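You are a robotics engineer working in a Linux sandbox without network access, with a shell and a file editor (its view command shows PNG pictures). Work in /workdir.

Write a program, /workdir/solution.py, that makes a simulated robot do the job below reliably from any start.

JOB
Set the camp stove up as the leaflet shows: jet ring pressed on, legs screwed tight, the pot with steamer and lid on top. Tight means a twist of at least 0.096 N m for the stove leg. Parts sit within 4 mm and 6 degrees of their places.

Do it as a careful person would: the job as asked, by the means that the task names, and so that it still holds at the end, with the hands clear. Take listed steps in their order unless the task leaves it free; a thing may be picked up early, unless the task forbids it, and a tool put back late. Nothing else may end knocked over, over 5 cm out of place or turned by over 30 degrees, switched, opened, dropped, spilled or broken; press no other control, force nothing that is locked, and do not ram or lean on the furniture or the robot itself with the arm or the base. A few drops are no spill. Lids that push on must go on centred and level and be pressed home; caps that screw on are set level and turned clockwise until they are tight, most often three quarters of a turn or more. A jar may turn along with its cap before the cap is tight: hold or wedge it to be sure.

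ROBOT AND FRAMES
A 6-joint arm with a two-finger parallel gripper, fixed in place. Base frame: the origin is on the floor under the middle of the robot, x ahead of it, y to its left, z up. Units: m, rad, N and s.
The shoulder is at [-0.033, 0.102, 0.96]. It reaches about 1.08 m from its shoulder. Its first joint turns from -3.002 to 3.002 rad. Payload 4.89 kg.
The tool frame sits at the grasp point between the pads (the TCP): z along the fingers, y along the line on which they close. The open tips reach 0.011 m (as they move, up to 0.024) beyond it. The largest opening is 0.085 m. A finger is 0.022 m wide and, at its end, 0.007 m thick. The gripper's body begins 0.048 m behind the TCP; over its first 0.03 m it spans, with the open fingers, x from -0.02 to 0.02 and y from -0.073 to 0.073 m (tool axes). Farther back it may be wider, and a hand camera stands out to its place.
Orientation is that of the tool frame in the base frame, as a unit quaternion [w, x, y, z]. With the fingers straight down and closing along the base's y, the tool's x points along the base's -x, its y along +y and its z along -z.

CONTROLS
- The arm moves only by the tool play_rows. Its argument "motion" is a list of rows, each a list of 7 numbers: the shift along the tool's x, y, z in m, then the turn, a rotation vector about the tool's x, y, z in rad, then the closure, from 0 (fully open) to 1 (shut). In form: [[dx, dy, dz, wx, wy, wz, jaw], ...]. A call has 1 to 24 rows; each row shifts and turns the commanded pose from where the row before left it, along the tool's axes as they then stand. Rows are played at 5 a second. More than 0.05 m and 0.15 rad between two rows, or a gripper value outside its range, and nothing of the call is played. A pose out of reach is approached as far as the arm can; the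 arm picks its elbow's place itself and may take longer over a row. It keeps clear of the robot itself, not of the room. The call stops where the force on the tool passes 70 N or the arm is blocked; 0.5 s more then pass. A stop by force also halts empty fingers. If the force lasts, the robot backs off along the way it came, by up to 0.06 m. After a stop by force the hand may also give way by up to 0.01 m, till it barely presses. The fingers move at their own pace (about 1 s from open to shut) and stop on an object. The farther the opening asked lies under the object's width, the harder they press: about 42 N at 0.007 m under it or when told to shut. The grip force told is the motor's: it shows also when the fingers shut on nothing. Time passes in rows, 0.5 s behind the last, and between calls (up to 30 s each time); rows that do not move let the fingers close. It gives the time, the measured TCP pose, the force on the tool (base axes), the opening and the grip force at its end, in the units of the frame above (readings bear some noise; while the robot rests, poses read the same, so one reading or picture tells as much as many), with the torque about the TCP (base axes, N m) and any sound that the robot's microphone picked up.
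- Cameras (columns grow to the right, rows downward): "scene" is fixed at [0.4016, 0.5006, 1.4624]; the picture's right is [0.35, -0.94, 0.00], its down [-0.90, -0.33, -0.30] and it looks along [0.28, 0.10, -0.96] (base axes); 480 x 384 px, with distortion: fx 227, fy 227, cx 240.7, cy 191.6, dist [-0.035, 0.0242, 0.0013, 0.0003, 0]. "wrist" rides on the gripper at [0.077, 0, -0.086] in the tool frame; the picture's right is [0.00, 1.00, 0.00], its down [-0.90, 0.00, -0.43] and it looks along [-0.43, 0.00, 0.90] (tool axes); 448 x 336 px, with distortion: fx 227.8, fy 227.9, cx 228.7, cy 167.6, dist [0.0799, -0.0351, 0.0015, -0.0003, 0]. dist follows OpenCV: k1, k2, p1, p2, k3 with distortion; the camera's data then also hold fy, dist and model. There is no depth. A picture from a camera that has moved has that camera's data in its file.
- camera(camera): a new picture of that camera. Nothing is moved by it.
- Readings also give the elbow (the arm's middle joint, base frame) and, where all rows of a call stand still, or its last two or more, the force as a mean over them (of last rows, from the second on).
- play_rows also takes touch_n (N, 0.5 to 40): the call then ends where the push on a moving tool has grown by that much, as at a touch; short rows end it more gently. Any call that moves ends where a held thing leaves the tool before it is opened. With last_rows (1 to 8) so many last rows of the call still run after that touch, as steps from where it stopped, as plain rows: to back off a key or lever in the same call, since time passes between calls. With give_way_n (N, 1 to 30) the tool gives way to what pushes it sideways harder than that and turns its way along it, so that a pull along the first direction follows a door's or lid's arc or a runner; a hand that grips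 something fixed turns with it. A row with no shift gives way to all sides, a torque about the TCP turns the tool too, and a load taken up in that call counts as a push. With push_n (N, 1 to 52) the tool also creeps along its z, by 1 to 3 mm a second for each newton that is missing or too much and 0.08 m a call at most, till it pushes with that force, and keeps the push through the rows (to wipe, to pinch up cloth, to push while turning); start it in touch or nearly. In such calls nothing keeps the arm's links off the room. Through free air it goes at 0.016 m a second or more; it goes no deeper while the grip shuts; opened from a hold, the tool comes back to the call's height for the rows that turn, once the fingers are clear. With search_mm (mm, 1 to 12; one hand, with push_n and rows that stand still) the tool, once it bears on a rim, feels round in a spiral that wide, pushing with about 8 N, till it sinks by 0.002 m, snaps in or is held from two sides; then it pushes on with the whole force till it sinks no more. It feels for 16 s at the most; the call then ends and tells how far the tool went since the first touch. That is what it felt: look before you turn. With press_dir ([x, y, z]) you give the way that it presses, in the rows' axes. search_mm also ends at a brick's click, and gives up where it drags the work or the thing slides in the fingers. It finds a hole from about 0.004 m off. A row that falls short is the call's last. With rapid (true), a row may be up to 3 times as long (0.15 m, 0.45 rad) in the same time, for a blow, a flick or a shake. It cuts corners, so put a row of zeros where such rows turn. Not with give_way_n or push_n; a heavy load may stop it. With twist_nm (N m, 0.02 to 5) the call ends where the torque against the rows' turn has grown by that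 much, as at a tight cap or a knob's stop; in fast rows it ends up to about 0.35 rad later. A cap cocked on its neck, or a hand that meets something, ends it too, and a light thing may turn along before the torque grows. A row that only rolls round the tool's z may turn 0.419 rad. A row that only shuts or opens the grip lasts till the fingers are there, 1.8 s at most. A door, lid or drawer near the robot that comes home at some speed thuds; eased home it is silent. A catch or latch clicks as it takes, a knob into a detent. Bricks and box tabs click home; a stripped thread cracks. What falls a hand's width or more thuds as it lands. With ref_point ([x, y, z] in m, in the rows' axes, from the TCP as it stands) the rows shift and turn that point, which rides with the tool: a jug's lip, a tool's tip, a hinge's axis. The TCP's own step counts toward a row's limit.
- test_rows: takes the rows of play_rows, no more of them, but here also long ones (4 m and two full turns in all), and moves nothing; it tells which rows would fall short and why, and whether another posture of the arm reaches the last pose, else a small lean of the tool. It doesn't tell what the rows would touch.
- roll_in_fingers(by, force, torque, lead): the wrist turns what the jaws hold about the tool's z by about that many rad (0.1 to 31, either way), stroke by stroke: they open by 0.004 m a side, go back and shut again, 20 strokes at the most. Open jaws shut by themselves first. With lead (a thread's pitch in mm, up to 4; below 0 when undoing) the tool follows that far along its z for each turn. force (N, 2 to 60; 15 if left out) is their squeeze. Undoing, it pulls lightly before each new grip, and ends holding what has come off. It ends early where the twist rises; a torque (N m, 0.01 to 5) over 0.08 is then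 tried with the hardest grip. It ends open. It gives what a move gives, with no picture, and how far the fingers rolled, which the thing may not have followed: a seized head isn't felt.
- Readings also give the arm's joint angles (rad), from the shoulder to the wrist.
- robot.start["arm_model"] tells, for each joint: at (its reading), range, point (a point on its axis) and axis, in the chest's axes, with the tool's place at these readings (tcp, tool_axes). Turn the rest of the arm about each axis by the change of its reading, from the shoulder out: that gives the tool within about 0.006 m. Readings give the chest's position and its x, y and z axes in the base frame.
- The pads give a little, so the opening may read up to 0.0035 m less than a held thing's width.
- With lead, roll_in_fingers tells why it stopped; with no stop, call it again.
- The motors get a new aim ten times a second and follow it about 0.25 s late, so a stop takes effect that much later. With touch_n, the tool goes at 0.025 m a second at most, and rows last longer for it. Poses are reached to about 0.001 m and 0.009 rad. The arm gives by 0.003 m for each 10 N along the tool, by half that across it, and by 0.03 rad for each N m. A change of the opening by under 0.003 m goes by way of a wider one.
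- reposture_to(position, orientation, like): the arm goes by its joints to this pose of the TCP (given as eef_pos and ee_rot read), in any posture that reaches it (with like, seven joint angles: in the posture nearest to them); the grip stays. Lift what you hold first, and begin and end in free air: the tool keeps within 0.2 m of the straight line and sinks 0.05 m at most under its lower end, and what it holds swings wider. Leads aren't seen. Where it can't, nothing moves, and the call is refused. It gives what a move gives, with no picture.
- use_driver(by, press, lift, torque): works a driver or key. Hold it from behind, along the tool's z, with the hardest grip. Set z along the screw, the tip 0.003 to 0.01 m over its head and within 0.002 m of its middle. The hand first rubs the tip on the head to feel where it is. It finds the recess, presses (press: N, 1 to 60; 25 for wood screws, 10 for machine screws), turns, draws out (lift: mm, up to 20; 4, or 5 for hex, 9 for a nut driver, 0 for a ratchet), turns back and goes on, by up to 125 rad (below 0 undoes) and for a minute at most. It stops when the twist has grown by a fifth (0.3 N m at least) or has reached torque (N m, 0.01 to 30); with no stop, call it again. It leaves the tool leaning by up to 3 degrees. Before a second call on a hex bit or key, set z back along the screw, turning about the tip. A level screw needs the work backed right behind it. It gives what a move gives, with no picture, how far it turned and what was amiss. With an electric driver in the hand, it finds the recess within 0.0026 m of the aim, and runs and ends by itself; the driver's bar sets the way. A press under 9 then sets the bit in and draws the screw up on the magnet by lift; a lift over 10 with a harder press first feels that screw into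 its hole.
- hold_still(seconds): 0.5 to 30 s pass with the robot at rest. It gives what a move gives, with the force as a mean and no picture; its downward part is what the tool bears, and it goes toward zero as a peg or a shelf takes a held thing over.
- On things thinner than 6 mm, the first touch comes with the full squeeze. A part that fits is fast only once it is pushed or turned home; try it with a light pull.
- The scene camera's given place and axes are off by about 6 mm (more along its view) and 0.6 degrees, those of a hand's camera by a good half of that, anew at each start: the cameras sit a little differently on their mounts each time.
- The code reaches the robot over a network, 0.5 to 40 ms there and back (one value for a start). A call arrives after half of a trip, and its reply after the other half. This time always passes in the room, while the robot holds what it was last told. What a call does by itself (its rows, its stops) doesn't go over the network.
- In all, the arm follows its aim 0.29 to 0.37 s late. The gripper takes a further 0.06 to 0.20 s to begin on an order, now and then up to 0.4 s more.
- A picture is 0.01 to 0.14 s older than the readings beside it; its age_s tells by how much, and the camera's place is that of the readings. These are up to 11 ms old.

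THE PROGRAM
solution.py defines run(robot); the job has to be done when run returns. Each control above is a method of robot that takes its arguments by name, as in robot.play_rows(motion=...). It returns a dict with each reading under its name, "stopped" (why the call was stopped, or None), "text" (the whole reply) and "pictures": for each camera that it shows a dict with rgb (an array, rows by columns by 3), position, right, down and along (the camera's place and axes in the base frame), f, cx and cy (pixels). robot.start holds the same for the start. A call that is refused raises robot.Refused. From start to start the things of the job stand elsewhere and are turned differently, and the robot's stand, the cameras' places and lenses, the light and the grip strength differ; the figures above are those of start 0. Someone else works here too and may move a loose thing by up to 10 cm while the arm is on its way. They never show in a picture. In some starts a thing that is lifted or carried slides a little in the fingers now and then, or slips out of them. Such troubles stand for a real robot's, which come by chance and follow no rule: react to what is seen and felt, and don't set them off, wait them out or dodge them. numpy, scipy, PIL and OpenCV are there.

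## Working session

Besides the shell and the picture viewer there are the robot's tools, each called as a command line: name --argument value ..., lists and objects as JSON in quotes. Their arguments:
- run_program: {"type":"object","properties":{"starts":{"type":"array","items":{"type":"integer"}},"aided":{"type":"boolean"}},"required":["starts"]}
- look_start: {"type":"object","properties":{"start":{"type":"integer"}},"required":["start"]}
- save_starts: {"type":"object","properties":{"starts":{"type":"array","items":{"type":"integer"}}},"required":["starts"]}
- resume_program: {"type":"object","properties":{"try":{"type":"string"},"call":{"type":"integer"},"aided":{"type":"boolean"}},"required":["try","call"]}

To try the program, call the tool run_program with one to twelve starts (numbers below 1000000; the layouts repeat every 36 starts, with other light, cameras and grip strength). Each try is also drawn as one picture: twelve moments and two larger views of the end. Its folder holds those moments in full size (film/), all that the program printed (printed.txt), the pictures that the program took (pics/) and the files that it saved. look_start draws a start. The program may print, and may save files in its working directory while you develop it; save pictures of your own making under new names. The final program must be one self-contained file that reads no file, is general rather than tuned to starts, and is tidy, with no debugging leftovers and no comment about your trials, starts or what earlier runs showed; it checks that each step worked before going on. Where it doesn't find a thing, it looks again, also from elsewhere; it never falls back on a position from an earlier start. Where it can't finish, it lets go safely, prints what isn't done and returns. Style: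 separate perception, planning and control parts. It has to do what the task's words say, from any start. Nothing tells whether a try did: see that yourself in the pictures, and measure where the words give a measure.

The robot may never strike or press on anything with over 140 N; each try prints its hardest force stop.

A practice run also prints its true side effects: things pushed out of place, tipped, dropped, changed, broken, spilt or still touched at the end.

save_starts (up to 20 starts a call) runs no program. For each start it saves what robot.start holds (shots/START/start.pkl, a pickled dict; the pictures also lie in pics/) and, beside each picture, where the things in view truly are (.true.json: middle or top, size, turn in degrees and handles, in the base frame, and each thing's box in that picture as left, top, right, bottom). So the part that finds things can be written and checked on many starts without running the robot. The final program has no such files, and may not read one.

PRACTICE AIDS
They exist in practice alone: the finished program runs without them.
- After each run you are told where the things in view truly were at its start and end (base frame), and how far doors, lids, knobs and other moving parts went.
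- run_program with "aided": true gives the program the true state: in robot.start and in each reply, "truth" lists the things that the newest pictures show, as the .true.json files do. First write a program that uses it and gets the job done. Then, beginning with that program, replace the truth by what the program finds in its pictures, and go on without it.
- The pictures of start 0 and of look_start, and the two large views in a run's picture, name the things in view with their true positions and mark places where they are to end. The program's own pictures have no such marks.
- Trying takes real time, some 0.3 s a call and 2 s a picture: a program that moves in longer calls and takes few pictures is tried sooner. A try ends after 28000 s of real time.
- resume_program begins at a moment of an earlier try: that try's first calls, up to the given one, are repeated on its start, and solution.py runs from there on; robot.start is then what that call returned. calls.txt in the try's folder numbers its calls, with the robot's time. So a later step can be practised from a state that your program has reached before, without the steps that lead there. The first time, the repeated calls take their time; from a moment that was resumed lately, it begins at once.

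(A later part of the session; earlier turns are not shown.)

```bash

    The trivet's eyes must be over them, and the fingers on the shield midway between two.
    """
    pose = placing_pose(load, np.zeros(3), yaw)
    if load.kind is TRIVET:
        return yaw + wrap(foot.yaw - load.carried_by(pose.p, pose.R).yaw, THIRDS[1])
    if load.kind is SHIELD:
        return yaw + wrap(foot.yaw + np.pi / 3 - np.arctan2(pose.p[1], pose.p[0]), THIRDS[1])
    return yaw


class Planner:
    """Chooses grasps, placements, views and the ways between them."""

    YAWS = np.radians(np.arange(-165, 166, 15))
    LEANS = np.radians([0, 5, 10, 15, 20, 25, 30])
    ROOMY = 12 * MM
    TRANSIT_MARGIN = 16 * MM

    def __init__(self, kinematics, scene):
        self.kinematics, self.scene = kinematics, scene

    def _obstacles(self, without=None):
        return Obstacles(self.scene, self.kinematics, without)

    def _best(self, poses, obstacles, opening, rise, avoid=()):
        """The pose with the most room, least lean and plainest yaw that can be entered from above."""
        best, lowest = None, np.inf
        for pose in poses:
            column = [pose.shifted(share * rise * UP) for share in (0, 0.5, 1)]
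            if min(self.kinematics.spare_reach(step) for step in column) < 0:
                continue
            room = min(obstacles.clearance(step, opening) for step in column)
            cost = (400 * max(0.0, self.ROOMY - room) + 6 * abs(pose.lean)
                    + 0.6 * abs(pose.yaw - self.kinematics.azimuth(pose.p))
                    + 3 * sum(abs(wrap(pose.yaw - yaw, np.pi)) < 0.5 for yaw in avoid))
            if room > -2 * MM and cost < lowest:
                best, lowest = pose, cost
        return best

    def grasp(self, thing, avoid=()):
        azimuth = self.kinematics.azimuth(thing.p)
        yaws = azimuth + self.YAWS
        if thing.kind is TRIVET:
            yaws = azimuth + wrap(thing.yaw + np.pi / 2 - azimuth + np.arange(6) * np.pi / 3)
        poses = [grasp_pose(thing, yaw, lean * np.sign(np.cos(yaw - azimuth))) for yaw in yaws for lean in self.LEANS]
        best = self._best(poses, self._obstacles(thing), approach_opening(thing.kind), look_height(thing.kind), avoid)
        if best is None:
            raise Setback(f"there is no way to grip the {thing.kind.name}")
        return best

    def placement(self, load, place):
        foot = self.scene.loose[FOOT]
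        poses = [placing_pose(load, place, aligned_yaw(load, foot, yaw))
                 for yaw in self.kinematics.azimuth(place) + self.YAWS]
        if load.kind is WICK:
            poses = [pose.shifted(WICK.slack * UP) for pose in poses]
        best = self._best(poses, self._obstacles(), release_opening(load.kind), load.kind.entry + 20 * MM)
        if best is None:
            raise Setback(f"there is no way to put the {load.kind.name} on")
        return best.yaw

    def view(self, point, yaw, lean, distance):
        """A free pose from which the point shows above the fingers, at least this far off."""
        obstacles, level = self._obstacles(), Pose(np.zeros(3), yaw, lean)
        sight = level.R @ np.array([-0.28, 0.0, 0.96])
        for extra in np.arange(0, 0.3, 0.02):
            pose = self.kinematics.pulled_in(level.shifted(point - (distance + extra) * sight - level.R @ CAMERA_PLACE))
            if obstacles.clearance(pose, FULL_OPENING) > self.TRANSIT_MARGIN:
                break
        return pose

    def survey_poses(self, start, shift=0.0):
        """Two arcs of views over the work area, in an order that begins near the tool."""
        azimuths = np.radians([20, 45, 70]) + shift
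        if self.kinematics.azimuth(start.p) > azimuths[1]:
            azimuths = azimuths[::-1]
        z = self.scene.table + 0.35
        near = [Pose(self.kinematics.polar(a, 0.63, z), a, -0.2) for a in azimuths]
        far = [Pose(self.kinematics.polar(a, 0.78, z), a, 0.05) for a in azimuths[::-1]]
        return near + far

    def _room_along(self, path, obstacles, opening, load):
        """The least clearance on a path; near its ends less is asked, as they may be close to things."""
        room = np.inf
        for a, b in zip(path, path[1:]):
            count = int(max(np.linalg.norm(b.p - a.p) / 0.015, abs(b.yaw - a.yaw) / 0.15)) + 1
            for pose in (a.towards(b, i / count) for i in range(1, count + 1)):
                from_ends = min(level_distance(pose.p, end.p) + 0.05 * abs(pose.yaw - end.yaw)
                                for end in (path[0], path[-1]))
                allowance = max(0.0, self.TRANSIT_MARGIN + 2 * MM - from_ends / 2)
                room = min(room, obstacles.clearance(pose, opening, load) + allowance)
        return room

    def route(self, start, goal, opening, load=None):
        """Waypoints from start to goal: up, across at the lowest free height, and down."""
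        obstacles, pull = self._obstacles(), self.kinematics.pulled_in
        best, most = None, -np.inf
        for z in np.arange(max(start.p[2], goal.p[2]), max(start.p[2], goal.p[2]) + 0.3, 0.015):
            first, last = pull(start.at_height(z)), pull(goal.at_height(z))
            middle = pull(first.towards(last, 0.5))
            inward = middle.shifted(-0.12 * heading(self.kinematics.azimuth(middle.p)))
            for via in (middle, inward):
                path = [start, first, via, last, goal]
                room = self._room_along(path, obstacles, opening, load)
                if room >= self.TRANSIT_MARGIN:
                    return path[1:]
                if room > most:
                    best, most = path[1:], room
        if most < 0:
            raise Setback("there is no free way for the hand")
        return best

    def foot_shift(self):
        """The grasp and the short pull that bring all studs within reach of an upright hand, or None."""
        foot = self.scene.loose[FOOT]
        screwing_height = LEG.seat + LEG.tips + finger_reach(LEG.width) + LEG.entry + 25 * MM

        def spare(shift):
            tops = foot.p + shift + STUD_CIRCLE * heading(foot.yaw + THIRDS) + screwing_height * UP
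            return min(self.kinematics.spare_reach(Pose(top, self.kinematics.azimuth(top))) for top in tops)

        if spare(0.0) > 4 * MM:
            return None
        obstacles = self._obstacles(foot)
        others = Obstacles(replace(self.scene, fitted=[]), self.kinematics, foot)
        rim = FOOT.radius * heading(np.arange(24) * np.pi / 12) + 10 * MM * UP
        best, most = None, -np.inf
        for turn in np.radians([0, -15, 15, -30, 30, -45, 45]):
            direction = self.kinematics.azimuth(foot.p) + np.pi + turn
            for length in np.arange(15, 46, 5) * MM:
                shift, grasp = length * heading(direction), grasp_pose(foot, direction - np.pi / 2, 0.0)
                room = min(others.to_points(foot.p + shift + rim).min(),
                           others.clearance(grasp.shifted(shift), approach_opening(FOOT)))
                worth = min(spare(shift), 10 * MM) + 2 * min(room, self.ROOMY) - 0.01 * length
                if room > 2 * MM and obstacles.clearance(grasp, approach_opening(FOOT)) > -5 * MM and worth > most:
                    best, most = (grasp, shift), worth
        return best

E
cat > src/d_control.py <<'E'
# ======================================================================================
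# Control
# ======================================================================================

class Arm:
    """Drives the tool to absolute poses, keeping track of the aim that the robot's rows build on."""

    ROW_SHIFT, ROW_TURN, ROW_ROLL, ROWS_PER_CALL = 0.048, 0.145, 0.41, 24

    def __init__(self, robot):
        self.robot = robot
        self.jaw = 0.0
        self.sounds = ""
        self._read(robot.start)
        self._adopt_measured_pose()

    def _read(self, reply):
        self.reply = reply
        w, x, y, z = reply["ee_rot"]
        self.R = Rotation.from_quat([x, y, z, w]).as_matrix()
        joints = reply["joint angles"]
        wound = joints[0] - joints[-1]
        yaw = wound + wrap(np.arctan2(-self.R[0, 1], self.R[1, 1]) - wound)
        lean = np.arctan2(self.R[:, 2] @ heading(yaw), -self.R[2, 2])
        self.pose = Pose(np.array(reply["eef_pos"], float), float(yaw), float(lean))
        self.opening = reply["width"]
        self.sounds += str(reply.get("heard") or "")

    def _adopt_measured_pose(self):
        self.aim, self.aim_R = self.pose, self.R

    def _rows(self, goal, step):
        """The rows from the present aim to the goal, which becomes the aim."""
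        start = self.aim
        shift = np.linalg.norm(goal.p - start.p)
        turn = np.hypot(goal.yaw - start.yaw, goal.lean - start.lean)
        askew = np.linalg.norm(Rotation.from_matrix(self.aim_R.T @ start.R).as_rotvec())
        only_rolls = max(shift, askew, abs(start.lean), abs(goal.lean)) < 1e-9
        count = int(np.ceil(max(shift / step, (turn + askew) / (self.ROW_ROLL if only_rolls else self.ROW_TURN))))
        rows, p, R = [], start.p, self.aim_R
        for i in range(1, count + 1):
            pose = start.towards(goal, i / count)
            row = [*(R.T @ (pose.p - p)), *Rotation.from_matrix(R.T @ pose.R).as_rotvec(), self.jaw]
            rows.append([round(float(value), 8) for value in row])
            p, R = pose.p, pose.R
        self.aim, self.aim_R = goal, goal.R
        return rows

    def _still(self, count=1):
        return [[0.0] * 6 + [self.jaw]] * count

    def _play(self, rows, **options):
        """Play rows; returns why the robot stopped short, or None."""
        for first in range(0, len(rows), self.ROWS_PER_CALL):
            self._read(self.robot.play_rows(motion=rows[first:first + self.ROWS_PER_CALL], **options))
            if self.reply["stopped"]:
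                self._adopt_measured_pose()
                return self.reply["stopped"]
        return None

    def move(self, *goals, step=ROW_SHIFT):
        """Go through the goals in free air, pausing at sharp corners so that they are not cut."""
        rows, last = [], np.zeros(3)
        for goal in goals:
            leg = goal.p - self.aim.p
            if leg @ last < 0.7 * np.linalg.norm(leg) * np.linalg.norm(last):
                rows += self._still()
            last = leg if np.linalg.norm(leg) > 1e-6 else last
            rows += self._rows(goal, step)
        stop = self._play(rows or self._still())
        if stop:
            raise Setback(f"a move was stopped ({stop})")
        if np.linalg.norm(self.pose.p - self.aim.p) > 8 * MM:
            self._adopt_measured_pose()
            raise Setback("the arm did not get where it was sent")

    def settle(self, goal, tolerance=0.5 * MM):
        """Arrive exactly, from just above: long moves end a little off, short ones do not."""
        self.move(goal.shifted(3 * MM * UP))
        for _ in range(3):
            self.move(goal)
            error = self.pose.p - goal.p
            self.aim = self.aim.shifted(0.6 * error)
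            if np.linalg.norm(error[:2]) < tolerance:
                break

    def lower(self, depth, force):
        """Go straight down until something pushes back; returns whether it did."""
        start = self.aim
        stop = self._play(self._rows(start.shifted(-depth * UP), 4 * MM), touch_n=force)
        if stop:
            self.aim, self.aim_R = start.at_height(self.pose.p[2]), start.R
        return bool(stop)

    def push(self, force, **options):
        """Push straight down with a steady force; with search_mm, feel for the opening as well."""
        down = [round(float(value), 4) for value in self.R.T @ -UP]
        self._play(self._still(3), push_n=force, press_dir=down, **options)
        self._adopt_measured_pose()

    def set_opening(self, opening, wait=True):
        """Zero shuts the fingers with their whole force. Without waiting, the next move does it."""
        self.jaw = float(np.clip(1 - opening / FULL_OPENING, 0, 1))
        if wait:
            self._play(self._still())

    def spin(self, angle, torque):
        """Screw what stands between the fingers in; returns how far they rolled. They end open."""
        self._read(self.robot.roll_in_fingers(by=angle, lead=1.0, torque=torque))
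        self._adopt_measured_pose()
        self.set_opening(self.opening, wait=False)
        return self.reply.get("fingers rolled", 0.0)

    def twist(self, angle):
        """Turn clockwise by a small angle; returns the torque with which that is resisted."""
        self._play(self._rows(replace(self.aim, yaw=self.aim.yaw - angle), self.ROW_SHIFT))
        return self.reply["wrist_torque"][2]

    def picture(self):
        return self.robot.camera(camera="wrist")["pictures"]["wrist"]

E
cat > src/e_job.py <<'E'
# ======================================================================================
# The job
# ======================================================================================

class Assembly:
    """Puts the parts on one after the other, and checks each before it goes on."""

    TRIES = 4
    TIGHT = 0.13  # N m; a leg counts as tight from 0.096

    def __init__(self, robot):
        self.arm = Arm(robot)
        self.kinematics = Kinematics(robot.start)
        self.scene = Scene()
        self.planner = Planner(self.kinematics, self.scene)
        self.eyes = Eyes(self.scene)
        self.load = None  # the part in the fingers, in the tool frame
        self.to_do = [BURNER, WICK, RING, LEG, LEG, LEG, SHIELD, TRIVET, POT, STEAMER, LID]

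    # ---- looking

    def travel(self, goal):
        opening = self.arm.opening if self.load else FULL_OPENING
        self.arm.move(*self.planner.route(self.arm.aim, goal, opening, self.load))

    def look(self):
        return self.eyes.take(self.arm.picture(), self.arm.pose.p, self.arm.R, self.arm.opening)

    def look_at(self, point, turn=0.0, lean=0.0, distance=0.22):
        self.travel(self.planner.view(point, self.kinematics.azimuth(point) + turn, lean, distance))
        return self.look()

    def survey(self):
        wanted = {FOOT} | {HOLDER if kind is LEG else kind for kind in self.to_do}
        views = []
        for shift in (0.0, 0.2, -0.2):
            for pose in self.planner.survey_poses(self.arm.aim, shift):
                self.arm.move(self.kinematics.pulled_in(self.arm.aim.at_height(pose.p[2])), pose)
                views.append(self.look())
            missing = wanted - self.eyes.survey(views, wanted)
            if not missing:
                return views
        raise Setback("not found: " + ", ".join(sorted(kind.name for kind in missing)))

    def calibrate(self, views):
        foot = self.scene.loose[FOOT].p + FOOT.height * UP
        close = [self.look_at(foot, turn, lean) for turn, lean in ((-1.4, 0.0), (0.0, 0.25), (1.4, 0.0), (0.0, -0.2))]
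        self.eyes.calibrate(views, close)

    def find_again(self, kind):
        """Look for a thing that is not where it was, first nearby and then everywhere."""
        last = self.scene.loose[kind].p
        for turn in (0.0, 0.8):
            if self.eyes.search(kind, last, self.look_at(last, turn, distance=0.36)):
                return
        if self.load:
            raise Setback(f"the {kind.name} is not where it was")
        self.survey()

    # ---- picking

    def next_peg(self):
        return min(self.scene.pegs, key=lambda peg: level_distance(self.scene.leg_on_peg(peg).p,
                                                                    self.kinematics.shoulder))

    def source(self, kind):
        return self.scene.leg_on_peg(self.next_peg()) if kind is LEG else self.scene.loose[kind]

    def approach(self, kind, avoid):
        """Hover over the part, having seen it from there; returns the grasp."""
        stand = HOLDER if kind is LEG else kind
        for _ in range(6):
            before = self.source(kind)
            grasp = self.planner.grasp(before, avoid)
            self.travel(grasp.shifted(look_height(kind) * UP))
            if not self.eyes.update(stand, self.look()):
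                self.find_again(stand)
                continue
            now = self.source(kind)
            turn = wrap(now.yaw - before.yaw, THIRDS[1]) if kind is TRIVET else 0.0
            if level_distance(now.p, before.p) < 6 * MM and abs(turn) < 0.15:
                return grasp_pose(now, grasp.yaw + turn, grasp.lean)
        raise Setback(f"the {kind.name} was not seen well enough to grip it")

    def close_on(self, kind, grasp):
        """Come down round a part and grip it. If that fails the hand ends open above it."""
        arm, above = self.arm, kind.height - kind.tips + 5 * MM
        arm.set_opening(approach_opening(kind), wait=False)
        arm.move(grasp.at_height(arm.aim.p[2]))
        arm.settle(grasp.shifted(above * UP), tolerance=MM)
        if not arm.lower(above, force=5) or arm.pose.p[2] < grasp.p[2] + 1.5 * MM:
            arm.set_opening(0.0)
            if -4 * MM < arm.opening - kind.width < 3 * MM and arm.opening > MM:
                return True
            arm.set_opening(approach_opening(kind))
        arm.move(grasp.shifted(look_height(kind) * UP))
        return False

    def pick(self, kind):
        avoid = []
        for _ in range(3):
            self.arm.set_opening(FULL_OPENING, wait=False)
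            grasp = self.approach(kind, avoid)
            thing = self.source(kind)
            if self.close_on(kind, grasp):
                break
            avoid.append(grasp.yaw)
        else:
            raise Setback(f"the {kind.name} could not be gripped")
        load = thing.seen_from(self.arm.pose.p, self.arm.R)
        self.load = replace(load, p=np.array([load.p[0], thing.seen_from(grasp.p, grasp.R).p[1], load.p[2]]))
        if kind is LEG:
            self.scene.pegs.remove(self.next_peg())
        else:
            del self.scene.loose[kind]
        self.arm.move(self.arm.aim.shifted(max(20 * MM, look_height(kind) / 2) * UP), step=12 * MM)

    # ---- placing

    def next_seat(self, kind):
        """Where the part belongs, in the foot's frame. Legs go on from the farthest stud."""
        if kind is not LEG:
            return kind.seat * UP
        foot = self.scene.loose[FOOT]
        free = [seat for seat in STUD_CIRCLE * heading(THIRDS) + LEG.seat * UP
                if all(level_distance(seat, part.p) > 0.02 for part in self.scene.fitted)]
        return max(free, key=lambda seat: level_distance(foot.p + foot.R @ seat, self.kinematics.shoulder))

    def place_of(self, seat):
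        foot = self.scene.loose[FOOT]
        return foot.p + foot.R @ seat

    def held(self):
        return self.load.carried_by(self.arm.pose.p, self.arm.R)

    def measure_load(self, view):
        seen = self.eyes.in_hand(self.held(), view) if self.arm.opening > self.load.kind.width / 3 else None
        if seen is None:
            raise Setback(f"the {self.load.kind.name} is not in the fingers as it should be")
        self.load = seen.seen_from(self.arm.pose.p, self.arm.R)

    def line_up(self, seat):
        """Bring the held part to just over its guide, having measured both it and the stove."""
        kind = self.load.kind

        def goal(yaw, height):
            yaw = aligned_yaw(self.load, self.scene.loose[FOOT], yaw)
            return placing_pose(self.load, self.place_of(seat) + (kind.entry + height) * UP, yaw)

        for _ in range(5):
            yaw = self.planner.placement(self.load, self.place_of(seat))
            before = goal(yaw, HOVER)
            self.travel(self.kinematics.pulled_in(before))
            view = self.look()
            self.measure_load(view)
            if not self.eyes.update(FOOT, view, self.held()):
                self.find_again(FOOT)
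            elif np.linalg.norm(goal(yaw, HOVER).p - before.p) < 10 * MM:
                break
        else:
            raise Setback("the stove was not seen well enough")
        for _ in range(3):
            before = goal(yaw, 5 * MM)
            self.arm.settle(before)
            self.measure_load(self.look())
            if level_distance(goal(yaw, 5 * MM).p, before.p) < 0.7 * MM:
                break

    def over_seat(self, seat):
        return self.held().p[2] - self.place_of(seat)[2]

    def insert(self, seat):
        """Lower the held part until it sits; if it catches, feel for the way in or line up anew."""
        kind, arm = self.load.kind, self.arm
        for _ in range(3):
            self.line_up(seat)
            arm.sounds = ""
            arm.lower(self.over_seat(seat) + 4 * MM, force=3)
            if self.over_seat(seat) > kind.slack:
                arm.push(8, search_mm=3)
            if kind is RING:
                arm.push(15)
            if self.over_seat(seat) < kind.slack:
                return
            arm.move(arm.aim.shifted((kind.entry + 15 * MM - self.over_seat(seat)) * UP), step=15 * MM)
        raise Setback(f"the {kind.name} does not go in")

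    def let_go(self):
        kind, self.load = self.load.kind, None
        self.arm.set_opening(release_opening(kind))

    def withdraw(self, kind):
        clear = self.arm.aim.shifted((kind.height - kind.tips + 12 * MM) * UP)
        self.arm.move(clear, self.kinematics.pulled_in(clear.shifted(25 * MM * UP)), step=25 * MM)
        self.arm.set_opening(FULL_OPENING)

    def screw_tight(self, seat):
        """Run the leg down its thread, then twist it with the full grip until the torque stays up."""
        arm, axis = self.arm, self.place_of(seat)
        height = axis[2] + LEG.tips + finger_reach(LEG.width)
        arm.move(Pose(np.array([*axis[:2], height]), arm.aim.yaw))
        for _ in range(5):
            arm.spin(31, self.TIGHT)
            middle = self.kinematics.posture(arm.aim)[0]
            upright = Pose(arm.aim.p, arm.aim.yaw)
            arm.move(upright, replace(upright, yaw=max(upright.yaw, middle - 1.0)))
            arm.set_opening(0.0)
            if arm.opening < LEG.width / 2:
                raise Setback("the leg is not on its stud")
            torques = []
            for _ in range(12):
                torques.append(arm.twist(0.06))
                if len(torques) >= 4 and np.mean(torques[-4:]) >= self.TIGHT:
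                    arm.set_opening(release_opening(LEG))
                    return
                if len(torques) >= 6 and np.mean(torques[-4:]) < 0.04:
                    break
            arm.set_opening(release_opening(LEG))
        raise Setback("the leg does not come tight")

    def bring_foot_within_reach(self):
        """Legs are screwed with the hand upright, so a far foot is pulled a little nearer."""
        plan = self.planner.foot_shift()
        if plan is None:
            return
        grasp, shift = plan
        self.travel(grasp.shifted(0.07 * UP))
        if self.close_on(FOOT, grasp):
            self.arm.move(self.arm.aim.shifted(shift), step=5 * MM)
            self.arm.set_opening(approach_opening(FOOT))
            self.arm.move(self.arm.aim.shifted(0.07 * UP))
            foot = self.scene.loose[FOOT]
            self.scene.loose[FOOT] = replace(foot, p=foot.p + shift)
        self.arm.set_opening(FULL_OPENING, wait=False)
        if not self.eyes.update(FOOT, self.look_at(self.scene.loose[FOOT].p)):
            self.find_again(FOOT)

    def install(self, kind):
        self.pick(kind)
        seat = self.next_seat(kind)
        self.insert(seat)
        self.let_go()
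        if kind is LEG:
            self.screw_tight(seat)
            seat = seat - LEG_THREAD * UP
        self.withdraw(kind)
        self.scene.fitted.append(Thing(kind, seat))
        self.eyes.update(FOOT, self.look())

    def run(self):
        self.calibrate(self.survey())
        while self.to_do:
            if self.to_do.count(LEG) == 3 and self.to_do[0] is LEG:
                self.bring_foot_within_reach()
            self.install(self.to_do[0])
            self.to_do.pop(0)
        self.look_at(self.scene.loose[FOOT].p + 0.1 * UP, distance=0.3)


def run(robot):
    Assembly(robot).run()
E
cat > dev/aid_eyes.py <<'E'
NAMES={'stove foot':FOOT,'leg holder':HOLDER,'brass burner':BURNER,'wick tube':WICK,'jet ring':RING,'stove leg':LEG,'wind shield':SHIELD,'trivet':TRIVET,'enamel pot':POT,'steamer basket':STEAMER,'pot lid':LID}
def true_thing(t):
    k=NAMES[t['name']]; p=np.array([*t['centre'][:2],t['foot_top_z'][0]]); yaw=np.radians(t['yaw'])
    if k in(FOOT,TRIVET): yaw+=np.pi/2
    if k is TRIVET: p=p-.0115*heading(yaw)
    return Thing(k,p,rotation(yaw*UP))
class TruthEyes:
    def __init__(s,scene): s.scene=scene
    def take(s,pic,p,R,opening): return pic['truth']
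    def _set(s,th):
        old=s.scene.loose.get(th.kind)
        if old is not None and th.kind in(FOOT,HOLDER):
            th=replace(th,R=rotation((old.yaw+wrap(th.yaw-old.yaw,np.pi if th.kind is HOLDER else THIRDS[1]))*UP))
        s.scene.loose[th.kind]=th
    def survey(s,views,wanted):
        found=set(); cl=[]
        for v in views:
            for t in v:
                if t['name']=='leaflet' and t['centre'][1]>.45:
                    f=np.radians(t['yaw']+90); s.scene.easel=(np.array([*t['centre'][:2],.74])-.0965*heading(f),f)
                elif NAMES.get(t['name']) in wanted: s._set(true_thing(t)); found.add(NAMES[t['name']])
                elif 'pack' in t['name']: cl+=[(np.array(t['centre'])+rotation(np.radians(t['yaw'])*UP)@[a,b,0])[:2] for a in(-.021,.021) for b in np.linspace(-.055,.055,8)]
        s.scene.clutter=np.array(cl).reshape(-1,2)
        return found
    def calibrate(s,a,b): pass
    def search(s,kind,near,view,lim=.2):
        for t in view:
            if NAMES.get(t['name']) is kind and level_distance(true_thing(t).p,near)<lim: s._set(true_thing(t)); return True
        return kind in(FOOT,HOLDER) and not any(NAMES.get(t['name']) is kind for t in view)
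    def update(s,kind,view,held=None): return s.search(kind,s.scene.loose[kind].p,view,.02)
    def in_hand(s,guess,view):
        for t in view:
            if NAMES.get(t['name']) is guess.kind:
                th=true_thing(t)
                if np.linalg.norm(th.p-guess.p)<.03:
                    return replace(guess,p=th.p) if np.linalg.norm(th.p-guess.p)>.0015 else guess
        return guess
E
cat > dev/rec.py <<'E'
import pickle as _pk, sys as _sys, traceback as _tb, time as _time
np.set_printoptions(suppress=True,precision=1,linewidth=200)
class _Rec:
    def __init__(s,r): s.r=r; s.start=r.start; s.Refused=r.Refused; s.shots=[]; s.log=open('log.txt','w'); s.last={k:v for k,v in r.start.items() if k!='pictures'}; s.n=0; s.job=None
    def where(s):
        f=_sys._getframe(2); names=[]
        while f:
            o=f.f_locals.get('self')
            if type(o).__name__=='Assembly': s.job=o; names.append(f.f_code.co_name)
            f=f.f_back
        k=s.job.to_do[0].name if s.job and s.job.to_do else '-'
        return k,[n for n in names[::-1] if n not in('run','install','look','<listcomp>')]
    def __getattr__(s,name):
        def call(**k):
            kind,w=s.where(); o=getattr(s.r,name)(**k); s.n+=1
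            if name=='camera':
                pic=o['pictures'][k['camera']]; j=s.job
                state=dict(load=j.load and (j.load.kind.name,j.load.p,j.load.R),loose={a.name:(b.p,b.R) for a,b in j.scene.loose.items()},fitted=[(t.kind.name,t.p) for t in j.scene.fitted],pegs=list(j.scene.pegs),table=j.scene.table) if j else None
                s.shots.append((kind+':'+'/'.join(w),dict(pic),{**s.last,'truth':o.get('truth'),'state':state,'call':s.n}))
                pic['truth']=o.get('truth')
                tr=[(t['name'][-6:],t['centre'],t['foot_top_z'][0],t['yaw'],t['tilt']) for t in o.get('truth') or [] if kind.split()[-1] in t['name'] or 'foot' in t['name']]
                print(s.n,'PIC',len(s.shots)-1,kind,'/'.join(w),tr,file=s.log)
            else:
                s.last={a:b for a,b in o.items() if a not in('pictures','truth')}
                ex={a:b for a,b in o.items() if a not in('stopped','text','clock','eef_pos','ee_rot','wrist_force','wrist_torque','width','gripper_force','joint angles','elbow',"joints allow a turn about the tool's z of",'chest position','chest axes','truth','pictures','mean force')}
                opt={a:b for a,b in k.items() if a not in('motion','press_dir')}
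                print(s.n,o['clock'],kind,'/'.join(w),len(k.get('motion',[])),opt or '',np.array(o['eef_pos'])*1000,'q6',o['joint angles'][-1],'F',o['wrist_force'],'T',o['wrist_torque'][2],'w',round(o['width']*1000,1),o['stopped'] or '',ex or '',file=s.log)
            s.log.flush(); return o
        return call
_run=run
def run(robot):
    global _LOG
    r=_Rec(robot); _LOG=r.log
    try: _run(r)
    except Exception: print(_tb.format_exc()[-700:]); print(_tb.format_exc(),file=r.log)
    finally: r.log.close(); _pk.dump(r.shots,open('shots.pkl','wb'))
E
cat > dev/build.sh <<'E'
#!/bin/bash
# build.sh truth|rec|final
cd /workdir
case $1 in
 truth) cat src/a_common.py dev/aid_eyes.py <(echo "Eyes=TruthEyes") src/c_planning.py src/d_control.py src/e_job.py dev/rec.py > solution.py;;
 rec) for f in src/[a-e]_*.py; do cat $f; echo; done | cat - dev/rec.py > solution.py;;
 final) python3 - <<'P'
import glob
open('solution.py','w').write('\n\n\n'.join(open(f).read().strip('\n') for f in sorted(glob.glob('src/[a-e]_*.py')))+'\n')
P
;;
esac
python3 -c "import ast;ast.parse(open('solution.py').read())"
E
chmod +x dev/build.sh; dev/build.sh truth
cat > dev/fake.py <<'E'
# kinematic dry run of the planner with truth
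import sys,pickle,time,numpy as np
sys.path.insert(0,'.'); sys.path.insert(0,'dev')
import solution as S
from lay import layout
for i in map(int,sys.argv[1:]):
    st=pickle.load(open(f'shots/{i}/start.pkl','rb')); D=layout(i)
    sc=S.Scene(); K=S.Kinematics(st); P=S.Planner(K,sc); e=S.TruthEyes(sc)
    v=[t for n in D for t in D[n]]
    if not D['leg holder']:
        L=D['stove leg']; v.append(dict(L[0],name='leg holder',centre=list(np.mean([l['centre'] for l in L],0)),foot_top_z=[.74,.75]))
    e.survey([v],set(S.NAMES.values())-{S.LEG}); out=[]; t0=time.time()
    cur=P.survey_poses(S.Pose(np.array([.5,.5,1.]),0))[-1]
    for k in [S.BURNER,S.WICK,S.RING,S.LEG,S.LEG,S.LEG,S.SHIELD,S.TRIVET,S.POT,S.STEAMER,S.LID]:
        try:
            if k is S.LEG and len(sc.pegs)==3:
                pl=P.foot_shift()
                if pl: out.append(f'shift{pl[1][:2]*1000}'); sc.loose[S.FOOT]=S.replace(sc.loose[S.FOOT],p=sc.loose[S.FOOT].p+pl[1])
            if k is not S.LEG and k not in sc.loose: out.append('?'); continue
            th=sc.leg_on_peg(sc.pegs[-1]) if k is S.LEG else sc.loose[k]
            g=P.grasp(th); room=P._obstacles(th).clearance(g,S.approach_opening(k))
            P.route(cur,g.shifted(S.look_height(k)*S.UP),.085)
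            load=th.seen_from(g.p,g.R); f=sc.loose[S.FOOT]
            seat=k.seat*S.UP+(.046*S.heading(S.THIRDS[len(sc.pegs)-1]) if k is S.LEG else 0)
            if k is S.LEG: sc.pegs.pop()
            else: del sc.loose[k]
            y=P.placement(load,f.p+f.R@seat); goal=S.placing_pose(load,f.p+f.R@seat+(k.entry+S.HOVER)*S.UP,y)
            r=P.route(g.shifted(.025*S.UP),K.pulled_in(goal),k.width,load); cur=K.pulled_in(goal.shifted(.02*S.UP))
            sc.fitted.append(S.Thing(k,seat))
            out.append(f'{k.name[:3]} {np.degrees(g.yaw-K.azimuth(th.p)):.0f}/{np.degrees(g.lean):.0f}/{min(room*1000,99):.0f}>{np.degrees(y-K.azimuth(f.p)):.0f}')
        except S.Setback as x: out.append('!!'+str(x))
    print(i,round(time.time()-t0),' '.join(out))
E
python3 dev/fake.py $(seq 0 35)
```

```text
0 2 bur 0/0/53>-15 wic -30/0/17>0 jet 0/0/26>0 leg 0/0/13>-3 leg 0/5/15>3 leg 0/10/47>-1 win 0/0/78>-41 tri -10/0/83>19 pot 0/0/35>0 ste 0/0/65>0 lid 0/0/99>0
1 2 bur 0/0/37>0 wic 0/0/29>0 jet 0/0/49>0 leg -30/0/13>-4 leg -30/0/12>3 leg 0/0/46>0 win 0/0/99>-26 tri 29/0/95>-26 pot 0/0/77>0 ste 0/0/99>0 lid 0/0/99>0
2 2 bur 0/0/32>30 wic 0/0/54>0 jet 0/0/31>0 leg 30/0/15>-3 leg 30/0/16>2 leg 0/0/46>1 win 0/0/84>-7 tri -22/0/86>-7 pot 0/0/38>0 ste 0/0/28>0 lid 0/0/41>0
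3 2 bur 15/0/16>0 wic 0/0/33>0 jet 15/0/14>0 leg 15/0/13>-3 leg 15/5/15>3 leg 0/10/47>-0 win 0/0/47>-32 tri -19/0/99>-32 pot 0/0/44>0 ste 0/0/72>0 lid 0/0/99>0
4 2 bur 0/0/21>0 wic 0/0/25>0 jet 0/0/51>0 leg -30/0/12>-3 leg 30/0/12>3 leg 0/0/46>0 win 0/0/16>-26 tri 24/0/73>34 pot 0/0/52>0 ste 0/0/99>0 lid 0/0/99>0
5 2 bur 0/0/13>0 wic 0/0/41>0 jet 0/0/96>0 leg 30/0/16>-4 leg 15/0/13>3 leg 0/0/46>0 win 0/0/54>-23 tri -7/0/83>-23 pot 0/0/53>0 ste 0/0/93>0 lid 0/0/99>0
6 2 bur 0/0/69>30 wic 0/0/33>0 jet 0/0/32>0 leg 15/0/14>2 leg 15/0/15>2 leg 0/0/46>-4 win 0/0/44>-4 tri 6/0/12>-4 pot 0/0/26>0 ste 0/0/99>0 lid 0/0/49>0
7 2 bur 0/0/25>0 wic 0/0/32>0 jet 0/0/44>0 leg 30/0/14>-3 leg 30/0/15>3 leg 0/0/46>0 win 0/0/83>-26 tri 24/0/99>-26 pot 0/0/21>0 ste 0/0/86>0 lid 0/0/99>0
8 2 bur 0/0/34>-30 wic 0/0/48>0 jet 0/0/43>0 leg 15/0/14>-2 leg 15/0/15>-2 leg 0/0/46>4 win 0/0/37>58 tri -2/0/51>-2 pot 0/0/93>0 ste 0/0/33>0 lid 0/0/47>0
9 2 bur 0/0/54>-30 wic 0/0/69>0 jet -15/0/12>0 leg 30/0/14>-2 leg 30/0/16>-3 leg 0/0/46>4 win 0/0/36>-54 tri 5/0/99>6 pot 0/0/43>0 ste 0/0/75>0 lid 0/0/99>0
10 1 bur 0/0/24>15 wic 0/0/76>0 jet 0/0/64>0 leg 30/0/17>3 leg 15/0/13>1 leg 0/0/46>-3 win 0/0/99>-19 tri -5/0/83>41 pot 0/0/51>0 ste 0/0/86>0 lid 0/0/99>0
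11 1 bur 0/0/36>30 wic 0/0/64>0 jet 0/0/31>0 leg 30/0/13>-2 leg 30/0/14>-2 leg 0/0/46>3 win 0/0/81>56 tri -3/0/53>56 pot 0/0/37>0 ste 0/0/99>0 lid 0/0/99>0
12 1 bur 0/0/34>30 wic 0/0/88>0 jet 0/0/72>0 leg 15/0/12>-3 leg 15/0/13>1 leg 0/5/47>2 win 0/0/99>6 tri -15/0/17>6 pot 0/25/43>0 ste 0/0/91>0 lid 0/0/99>0
13 1 bur 0/0/18>-15 wic 0/0/22>0 jet 0/0/39>0 shift[-10.8 -10.4] leg 15/0/13>2 leg 15/0/14>-3 leg 0/0/46>1 win 0/0/81>13 tri -7/0/24>-47 pot 0/0/30>0 ste 0/15/99>0 lid 0/0/68>0
14 1 bur 0/0/43>30 wic 0/0/24>0 jet 0/20/24>0 leg 30/0/14>-2 leg 30/0/15>-2 leg 0/0/46>4 win 0/0/53>-55 tri 13/0/88>5 pot 0/0/33>0 ste 0/10/89>0 lid 0/0/45>0
15 1 bur 0/0/38>0 wic 0/0/67>0 jet 0/0/33>0 shift[-31.8 -31.8] leg 45/0/16>-3 leg 30/0/13>3 leg 0/0/46>-0 win 0/0/99>-35 tri -4/0/99>-35 pot 0/5/41>0 ste 0/20/99>0 lid 0/0/66>0
16 1 bur 0/0/26>15 ? jet 0/0/45>0 leg 30/0/14>-3 leg 30/0/16>2 leg 0/0/46>1 win 0/0/76>-16 tri 5/0/99>44 pot 0/0/26>0 ste 0/5/84>0 lid 0/0/99>0
17 1 bur 0/0/76>-15 wic 0/0/22>0 jet 0/0/36>0 leg 30/0/13>-1 leg 30/0/14>-2 leg 0/0/46>3 win 0/0/86>-47 tri 28/0/67>13 pot 0/0/37>0 ste 0/5/94>0 lid 0/0/99>0
18 1 bur 0/0/20>30 wic 0/0/53>0 jet 0/5/24>0 leg 30/0/13>3 leg 30/0/15>-2 leg 0/0/46>-1 win 0/0/99>56 tri 27/0/39>56 pot 0/0/31>0 ste 0/0/99>0 lid 0/0/99>0
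19 1 bur 0/0/34>15 wic 0/0/29>0 jet 0/0/85>0 leg 30/0/15>-4 leg 30/0/16>3 leg 0/0/46>1 win 0/0/74>-21 tri -18/0/99>39 pot 0/0/33>0 ste 0/0/63>0 lid 0/0/99>0
20 1 bur 0/0/52>15 wic 0/0/29>0 jet 15/0/16>0 leg 15/0/13>-4 leg 15/0/14>3 leg 0/0/46>1 win 0/0/70>-21 tri -10/0/99>39 pot 0/0/61>0 ste 0/0/85>0 lid 0/0/99>0
21 1 bur 0/20/25>-30 wic 0/0/99>0 jet 0/0/28>0 leg -30/0/15>2 leg -30/0/14>1 leg 0/0/46>-3 win 0/0/89>-3 tri 4/0/99>-3 pot 0/0/33>0 ste 0/10/75>0 lid 0/0/99>0
22 1 bur 0/0/69>0 wic 0/0/57>0 jet -45/25/11>0 shift[-10.1 -11.1] leg -15/0/12>-3 leg -30/0/16>3 leg 0/0/46>-0 win 0/0/55>-33 tri -23/20/40>27 pot 0/0/31>0 ste 0/0/71>0 lid 0/0/99>0
23 1 bur 0/0/17>15 wic 0/0/99>0 jet 0/0/43>0 leg 30/0/15>3 leg 30/0/16>1 leg 0/0/46>-3 win 0/0/43>-17 tri 4/0/26>43 pot 0/0/99>0 ste 0/0/46>0 lid 0/0/99>0
24 1 bur 0/0/53>-15 wic 0/0/32>0 jet 0/0/23>0 leg 30/0/13>-3 leg 30/0/14>3 leg 0/0/46>-1 win 0/0/98>-44 tri -23/0/58>-44 pot 0/0/34>0 ste 0/0/93>0 lid 0/0/99>0
25 2 bur 0/0/38>0 wic 0/0/75>0 jet 0/0/49>0 shift[-11.3  -9.8] leg 30/0/14>-3 leg 30/0/15>3 leg 0/0/46>-0 win 0/0/99>-37 tri -6/15/61>-37 pot 0/0/59>0 ste 0/20/99>0 lid 0/0/41>0
26 2 bur 0/0/34>0 wic 0/0/26>0 jet 0/0/57>0 leg 30/0/15>-3 leg 30/0/17>3 leg 0/0/46>-0 win 0/0/32>-35 tri -3/0/99>-35 pot 0/0/65>0 ste 0/0/75>0 lid 0/0/34>0
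27 2 bur 0/0/50>15 wic 0/0/72>0 jet 0/0/39>0 leg 30/0/14>3 leg 30/0/15>1 leg 0/0/46>-4 win 0/0/24>-11 tri 3/0/96>49 pot 0/0/34>0 ste 0/0/64>0 lid 0/0/52>0
28 2 bur 0/0/41>-15 wic 0/0/37>0 jet 0/0/36>0 leg -30/0/12>-1 leg 30/0/12>-2 leg 0/0/46>3 win 0/0/95>-47 tri -6/0/99>13 pot 0/0/32>0 ste 0/15/69>0 lid 0/0/99>0
29 2 bur 0/0/57>15 wic 0/0/44>0 jet 0/10/38>0 leg -30/0/12>-4 leg 30/0/13>3 leg 0/0/46>1 win 0/0/57>-20 tri 20/0/99>40 pot 0/0/30>0 ste 0/0/99>0 lid 0/0/42>0
30 2 bur 0/0/50>30 wic 0/0/28>0 jet 0/0/89>0 leg -30/0/12>-2 leg 30/0/12>-3 leg 0/0/46>4 win 0/0/37>-53 tri 7/0/99>7 pot 0/0/73>0 ste 0/0/99>0 lid 0/0/42>0
31 2 bur 0/0/26>15 wic 0/0/65>0 jet 0/0/29>0 leg 30/0/13>-2 leg 30/0/14>-1 leg 0/0/46>3 win 0/0/39>49 tri -18/0/99>-11 pot 0/5/49>0 ste 0/10/66>0 lid 0/0/99>0
32 2 bur 0/0/44>0 wic 0/0/42>0 jet 0/0/37>0 leg -15/0/12>-4 leg -30/0/16>4 leg 0/0/46>0 win 0/0/19>-27 tri -5/0/79>33 pot 0/0/57>0 ste 0/0/58>0 lid 0/0/99>0
33 2 bur 0/0/77>-15 wic 0/0/30>0 jet 0/0/25>0 leg 15/0/14>-3 leg 15/0/15>3 leg 0/0/46>-1 win 0/0/16>-39 tri 1/0/85>21 pot 0/0/26>0 ste 0/0/99>0 lid 0/0/99>0
34 2 bur 0/0/15>-15 wic 0/0/62>0 jet -15/15/25>0 leg 0/0/16>-3 leg 0/0/16>3 leg 0/0/46>-1 win 0/0/99>-43 tri 8/0/30>-43 pot 0/0/47>0 ste 0/0/99>0 lid 0/0/99>0
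35 2 bur 0/0/61>-15 wic 0/0/36>0 jet -30/0/16>0 leg -30/0/13>3 leg -45/0/17>-4 leg 0/0/46>1 win 0/0/14>21 tri -19/0/99>21 pot 0/0/39>0 ste 0/0/85>0 lid 0/0/99>0
```

run_program --starts '[0,15,22,5]' --aided true

```text
start 0: the program ran to its end; ended at 105 s after 81 calls; force stops 0; side effects: none; picture: runs/015_start0/film.png
truly, at the start (base frame, m): stove foot middle [0.594, 0.602, 0.751], turned -53.0 degrees; brass burner middle [0.43, 0.573, 0.758], turned 69.0 degrees; wick tube middle [0.508, 0.454, 0.76], turned 3.0 degrees; wind shield middle [0.601, 0.389, 0.769], turned -47.0 degrees; trivet middle [0.411, 0.717, 0.745], turned -66.0 degrees; enamel pot middle [0.725, 0.499, 0.773], turned -80.0 degrees; steamer basket middle [0.827, 0.43, 0.76], turned -150.0 degrees; pot lid middle [0.747, 0.336, 0.753], turned 110.0 degrees; jet ring middle [0.306, 0.654, 0.75], turned -60.0 degrees; stove leg middle [0.509, 0.821, 0.789], turned -68.0 degrees; stove leg middle [0.527, 0.777, 0.789], turned -68.0 degrees; stove leg middle [0.545, 0.732, 0.789], turned -68.0 degrees
truly, at the end (base frame, m): stove foot middle [0.595, 0.603, 0.751], turned -53.0 degrees; brass burner middle [0.595, 0.603, 0.77], turned 47.0 degrees; wick tube middle [0.595, 0.602, 0.776], turned 39.0 degrees; wind shield middle [0.601, 0.389, 0.769], turned -47.0 degrees; trivet middle [0.411, 0.717, 0.745], turned -66.0 degrees; enamel pot middle [0.725, 0.499, 0.773], turned -80.0 degrees; steamer basket middle [0.827, 0.43, 0.76], turned -150.0 degrees; jet ring middle [0.595, 0.603, 0.79], turned -81.0 degrees; stove leg middle [0.509, 0.821, 0.789], turned -68.0 degrees; stove leg middle [0.527, 0.777, 0.789], turned -68.0 degrees; stove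 leg middle [0.545, 0.732, 0.789], turned -68.0 degrees; leg holder middle [0.527, 0.777, 0.748], turned -68.0 degrees; leaflet middle [0.814, 0.767, 0.873], turned -43.0 degrees; trail meal pack middle [0.927, 0.335, 0.753], turned -43.0 degrees; breakfast muesli pack middle [0.815, 0.225, 0.756], turned -47.0 degrees
run(r)
         ~~~~^^^
  File "solution.py", line 883, in run
    Assembly(robot).run()
    ~~~~~~~~~~~~~~~~~~~^^
  File "solution.py", line 877, in run
    self.install(self.to_do[0])
    ~~~~~~~~~~~~^^^^^^^^^^^^^^^
  File "solution.py", line 868, in install
    self.withdraw(kind)
    ~~~~~~~~~~~~~^^^^^^
  File "solution.py", line 816, in withdraw
    self.arm.move(clear, self.kinematics.pulled_in(clear.shifted(25 * MM * UP)), step=25 * MM)
    ~~~~~~~~~~~~~^^^^^^^^^^^^^^^^^^^^^^^^^^^^^^^^^^^^^^^^^^^^^^^^^^^^^^^^^^^^^^^^^^^^^^^^^^^^^
  File "solution.py", line 576, in move
    raise Setback("the arm did not get where it was sent")
<run_path>.Setback: the arm did not get where it was sent

start 15: the program ran to its end; ended at 89 s after 78 calls; force stops 0; side effects: none; picture: runs/015_start15/film.png
truly, at the start (base frame, m): stove foot middle [0.69, 0.631, 0.751], turned -50.0 degrees; brass burner middle [0.588, 0.552, 0.758], turned -127.0 degrees; wick tube middle [0.492, 0.561, 0.76], turned -18.0 degrees; wind shield middle [0.617, 0.361, 0.769], turned 37.0 degrees; trivet middle [0.378, 0.666, 0.745], turned 120.0 degrees; enamel pot middle [0.806, 0.535, 0.773], turned -169.0 degrees; steamer basket middle [0.937, 0.437, 0.76], turned 11.0 degrees; pot lid middle [0.745, 0.28, 0.753], turned 152.0 degrees; jet ring middle [0.735, 0.427, 0.75], turned 87.0 degrees; stove leg middle [0.524, 0.768, 0.789], turned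 -37.0 degrees; stove leg middle [0.562, 0.739, 0.789], turned -37.0 degrees; stove leg middle [0.601, 0.71, 0.789], turned -37.0 degrees; breakfast muesli pack middle [0.85, 0.19, 0.756], turned -47.0 degrees; snack peanut pack middle [0.91, 0.123, 0.752], turned -42.0 degrees
truly, at the end (base frame, m): stove foot middle [0.69, 0.631, 0.751], turned -50.0 degrees; brass burner middle [0.69, 0.63, 0.77], turned -128.0 degrees; wick tube middle [0.69, 0.63, 0.776], turned -28.0 degrees; wind shield middle [0.617, 0.361, 0.769], turned 37.0 degrees; trivet middle [0.378, 0.666, 0.745], turned 120.0 degrees; enamel pot middle [0.806, 0.535, 0.773], turned -169.0 degrees; jet ring middle [0.69, 0.63, 0.79], turned 100.0 degrees; stove leg middle [0.524, 0.768, 0.789], turned -37.0 degrees; stove leg middle [0.562, 0.739, 0.789], turned -37.0 degrees; stove leg middle [0.601, 0.71, 0.789], turned -37.0 degrees; leaflet middle [0.845, 0.764, 0.873], turned -45.0 degrees; leg holder middle [0.562, 0.739, 0.748], turned -37.0 degrees; trail meal pack middle [0.962, 0.3, 0.753], turned -43.0 degrees
run(r)
         ~~~~^^^
  File "solution.py", line 883, in run
    Assembly(robot).run()
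    ~~~~~~~~~~~~~~~~~~~^^
  File "solution.py", line 877, in run
    self.install(self.to_do[0])
    ~~~~~~~~~~~~^^^^^^^^^^^^^^^
  File "solution.py", line 868, in install
    self.withdraw(kind)
    ~~~~~~~~~~~~~^^^^^^
  File "solution.py", line 816, in withdraw
    self.arm.move(clear, self.kinematics.pulled_in(clear.shifted(25 * MM * UP)), step=25 * MM)
    ~~~~~~~~~~~~~^^^^^^^^^^^^^^^^^^^^^^^^^^^^^^^^^^^^^^^^^^^^^^^^^^^^^^^^^^^^^^^^^^^^^^^^^^^^^
  File "solution.py", line 576, in move
    raise Setback("the arm did not get where it was sent")
<run_path>.Setback: the arm did not get where it was sent

start 22: the program ran to its end; ended at 104 s after 81 calls; force stops 0; side effects: none; picture: runs/015_start22/film.png
truly, at the start (base frame, m): stove foot middle [0.636, 0.636, 0.751], turned -45.0 degrees; brass burner middle [0.495, 0.561, 0.758], turned -28.0 degrees; wick tube middle [0.316, 0.764, 0.76], turned 123.0 degrees; wind shield middle [0.654, 0.433, 0.769], turned -143.0 degrees; trivet middle [0.531, 0.854, 0.745], turned 38.0 degrees; enamel pot middle [0.763, 0.571, 0.773], turned -21.0 degrees; steamer basket middle [0.827, 0.451, 0.76], turned -111.0 degrees; pot lid middle [0.758, 0.331, 0.753], turned -82.0 degrees; jet ring middle [0.625, 0.809, 0.75], turned -51.0 degrees; stove leg middle [0.439, 0.737, 0.789], turned -17.0 degrees; stove leg middle [0.485, 0.723, 0.789], turned -17.0 degrees; stove leg middle [0.531, 0.709, 0.789], turned -17.0 degrees
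truly, at the end (base frame, m): stove foot middle [0.636, 0.636, 0.751], turned -45.0 degrees; brass burner middle [0.637, 0.636, 0.77], turned -31.0 degrees; wick tube middle [0.636, 0.635, 0.776], turned 100.0 degrees; wind shield middle [0.654, 0.433, 0.769], turned -143.0 degrees; trivet middle [0.531, 0.854, 0.745], turned 38.0 degrees; enamel pot middle [0.763, 0.571, 0.773], turned -21.0 degrees; steamer basket middle [0.827, 0.451, 0.76], turned -111.0 degrees; pot lid middle [0.758, 0.331, 0.753], turned -82.0 degrees; jet ring middle [0.637, 0.636, 0.79], turned -12.0 degrees; stove leg middle [0.439, 0.737, 0.789], turned -17.0 degrees; stove leg middle [0.485, 0.723, 0.789], turned -17.0 degrees; stove leg middle [0.531, 0.709, 0.789], turned -17.0 degrees; leg holder middle [0.485, 0.723, 0.748], turned -17.0 degrees; leaflet middle [0.821, 0.851, 0.873], turned -44.0 degrees; breakfast muesli pack middle [0.85, 0.26, 0.756], turned -47.0 degrees; trail meal pack middle [0.962, 0.37, 0.753], turned -43.0 degrees
ll last):
  File "solution.py", line 917, in run
    try: _run(r)
         ~~~~^^^
  File "solution.py", line 883, in run
    Assembly(robot).run()
    ~~~~~~~~~~~~~~~~~~~^^
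  File "solution.py", line 876, in run
    self.bring_foot_within_reach()
    ~~~~~~~~~~~~~~~~~~~~~~~~~~~~^^
  File "solution.py", line 850, in bring_foot_within_reach
    if self.close_on(FOOT, grasp):
       ~~~~~~~~~~~~~^^^^^^^^^^^^^
  File "solution.py", line 711, in close_on
    arm.move(grasp.at_height(arm.aim.p[2]))
    ~~~~~~~~^^^^^^^^^^^^^^^^^^^^^^^^^^^^^^^
  File "solution.py", line 576, in move
    raise Setback("the arm did not get where it was sent")
<run_path>.Setback: the arm did not get where it was sent

start 5: the program ran to its end; ended at 662 s after 306 calls; force stops 0; side effects: none; picture: runs/015_start5/film.png
truly, at the start (base frame, m): stove foot middle [0.574, 0.437, 0.751], turned -43.0 degrees; brass burner middle [0.502, 0.331, 0.758], turned -103.0 degrees; wick tube middle [0.365, 0.502, 0.76], turned -93.0 degrees; wind shield middle [0.591, 0.229, 0.769], turned -146.0 degrees; trivet middle [0.271, 0.561, 0.745], turned -117.0 degrees; enamel pot middle [0.719, 0.35, 0.773], turned 131.0 degrees; steamer basket middle [0.858, 0.3, 0.76], turned -48.0 degrees; pot lid middle [0.754, 0.178, 0.753], turned 160.0 degrees; jet ring middle [0.383, 0.392, 0.75], turned -132.0 degrees; stove leg middle [0.425, 0.6, 0.789], turned -53.0 degrees; stove leg middle [0.455, 0.562, 0.789], turned -53.0 degrees; stove leg middle [0.484, 0.524, 0.789], turned -53.0 degrees; leg holder middle [0.455, 0.562, 0.748], turned -53.0 degrees
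truly, at the end (base frame, m): stove foot middle [0.572, 0.436, 0.751], turned -43.0 degrees; wind shield middle [0.572, 0.437, 0.781], turned -151.0 degrees; trivet middle [0.575, 0.425, 0.827], turned -163.0 degrees; enamel pot middle [0.572, 0.435, 0.865], turned 143.0 degrees; steamer basket middle [0.572, 0.436, 0.892], turned -28.0 degrees; pot lid middle [0.572, 0.436, 0.919], turned -174.0 degrees; jet ring middle [0.571, 0.436, 0.79], turned -142.0 degrees; stove leg middle [0.528, 0.446, 0.796], turned -68.0 degrees; stove leg middle [0.585, 0.393, 0.796], turned -86.0 degrees; leaflet middle [0.766, 0.598, 0.873], turned -49.0 degrees; leg holder middle [0.455, 0.562, 0.748], turned -53.0 degrees
```

```bash
cd /workdir; for s in 0 15 22 5; do tail -n 4 runs/015_start$s/log.txt | cut -c1-250; done
```

```text
  File "solution.py", line 576, in move
    raise Setback("the arm did not get where it was sent")
<run_path>.Setback: the arm did not get where it was sent

  File "solution.py", line 576, in move
    raise Setback("the arm did not get where it was sent")
<run_path>.Setback: the arm did not get where it was sent

  File "solution.py", line 576, in move
    raise Setback("the arm did not get where it was sent")
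<run_path>.Setback: the arm did not get where it was sent

303 660.0 lid withdraw 1  [572.  436.1 994.6] q6 -0.201 F [-0.2, 0.0, 0.0] T -0.01 w 85.2  
304 PIC 53 lid  [('e foot', [0.572, 0.436, 0.751], 0.74, -43.0, 0), ('ot lid', [0.572, 0.436, 0.919], 0.905, -174.0, 0)]
305 661.5 - look_at/travel 4  [ 566.6  431.6 1041.9] q6 -0.202 F [0.1, -0.2, 0.2] T -0.01 w 85.2  
306 PIC 54 - look_at [('e foot', [0.572, 0.436, 0.751], 0.74, -43.0, 0)]
```

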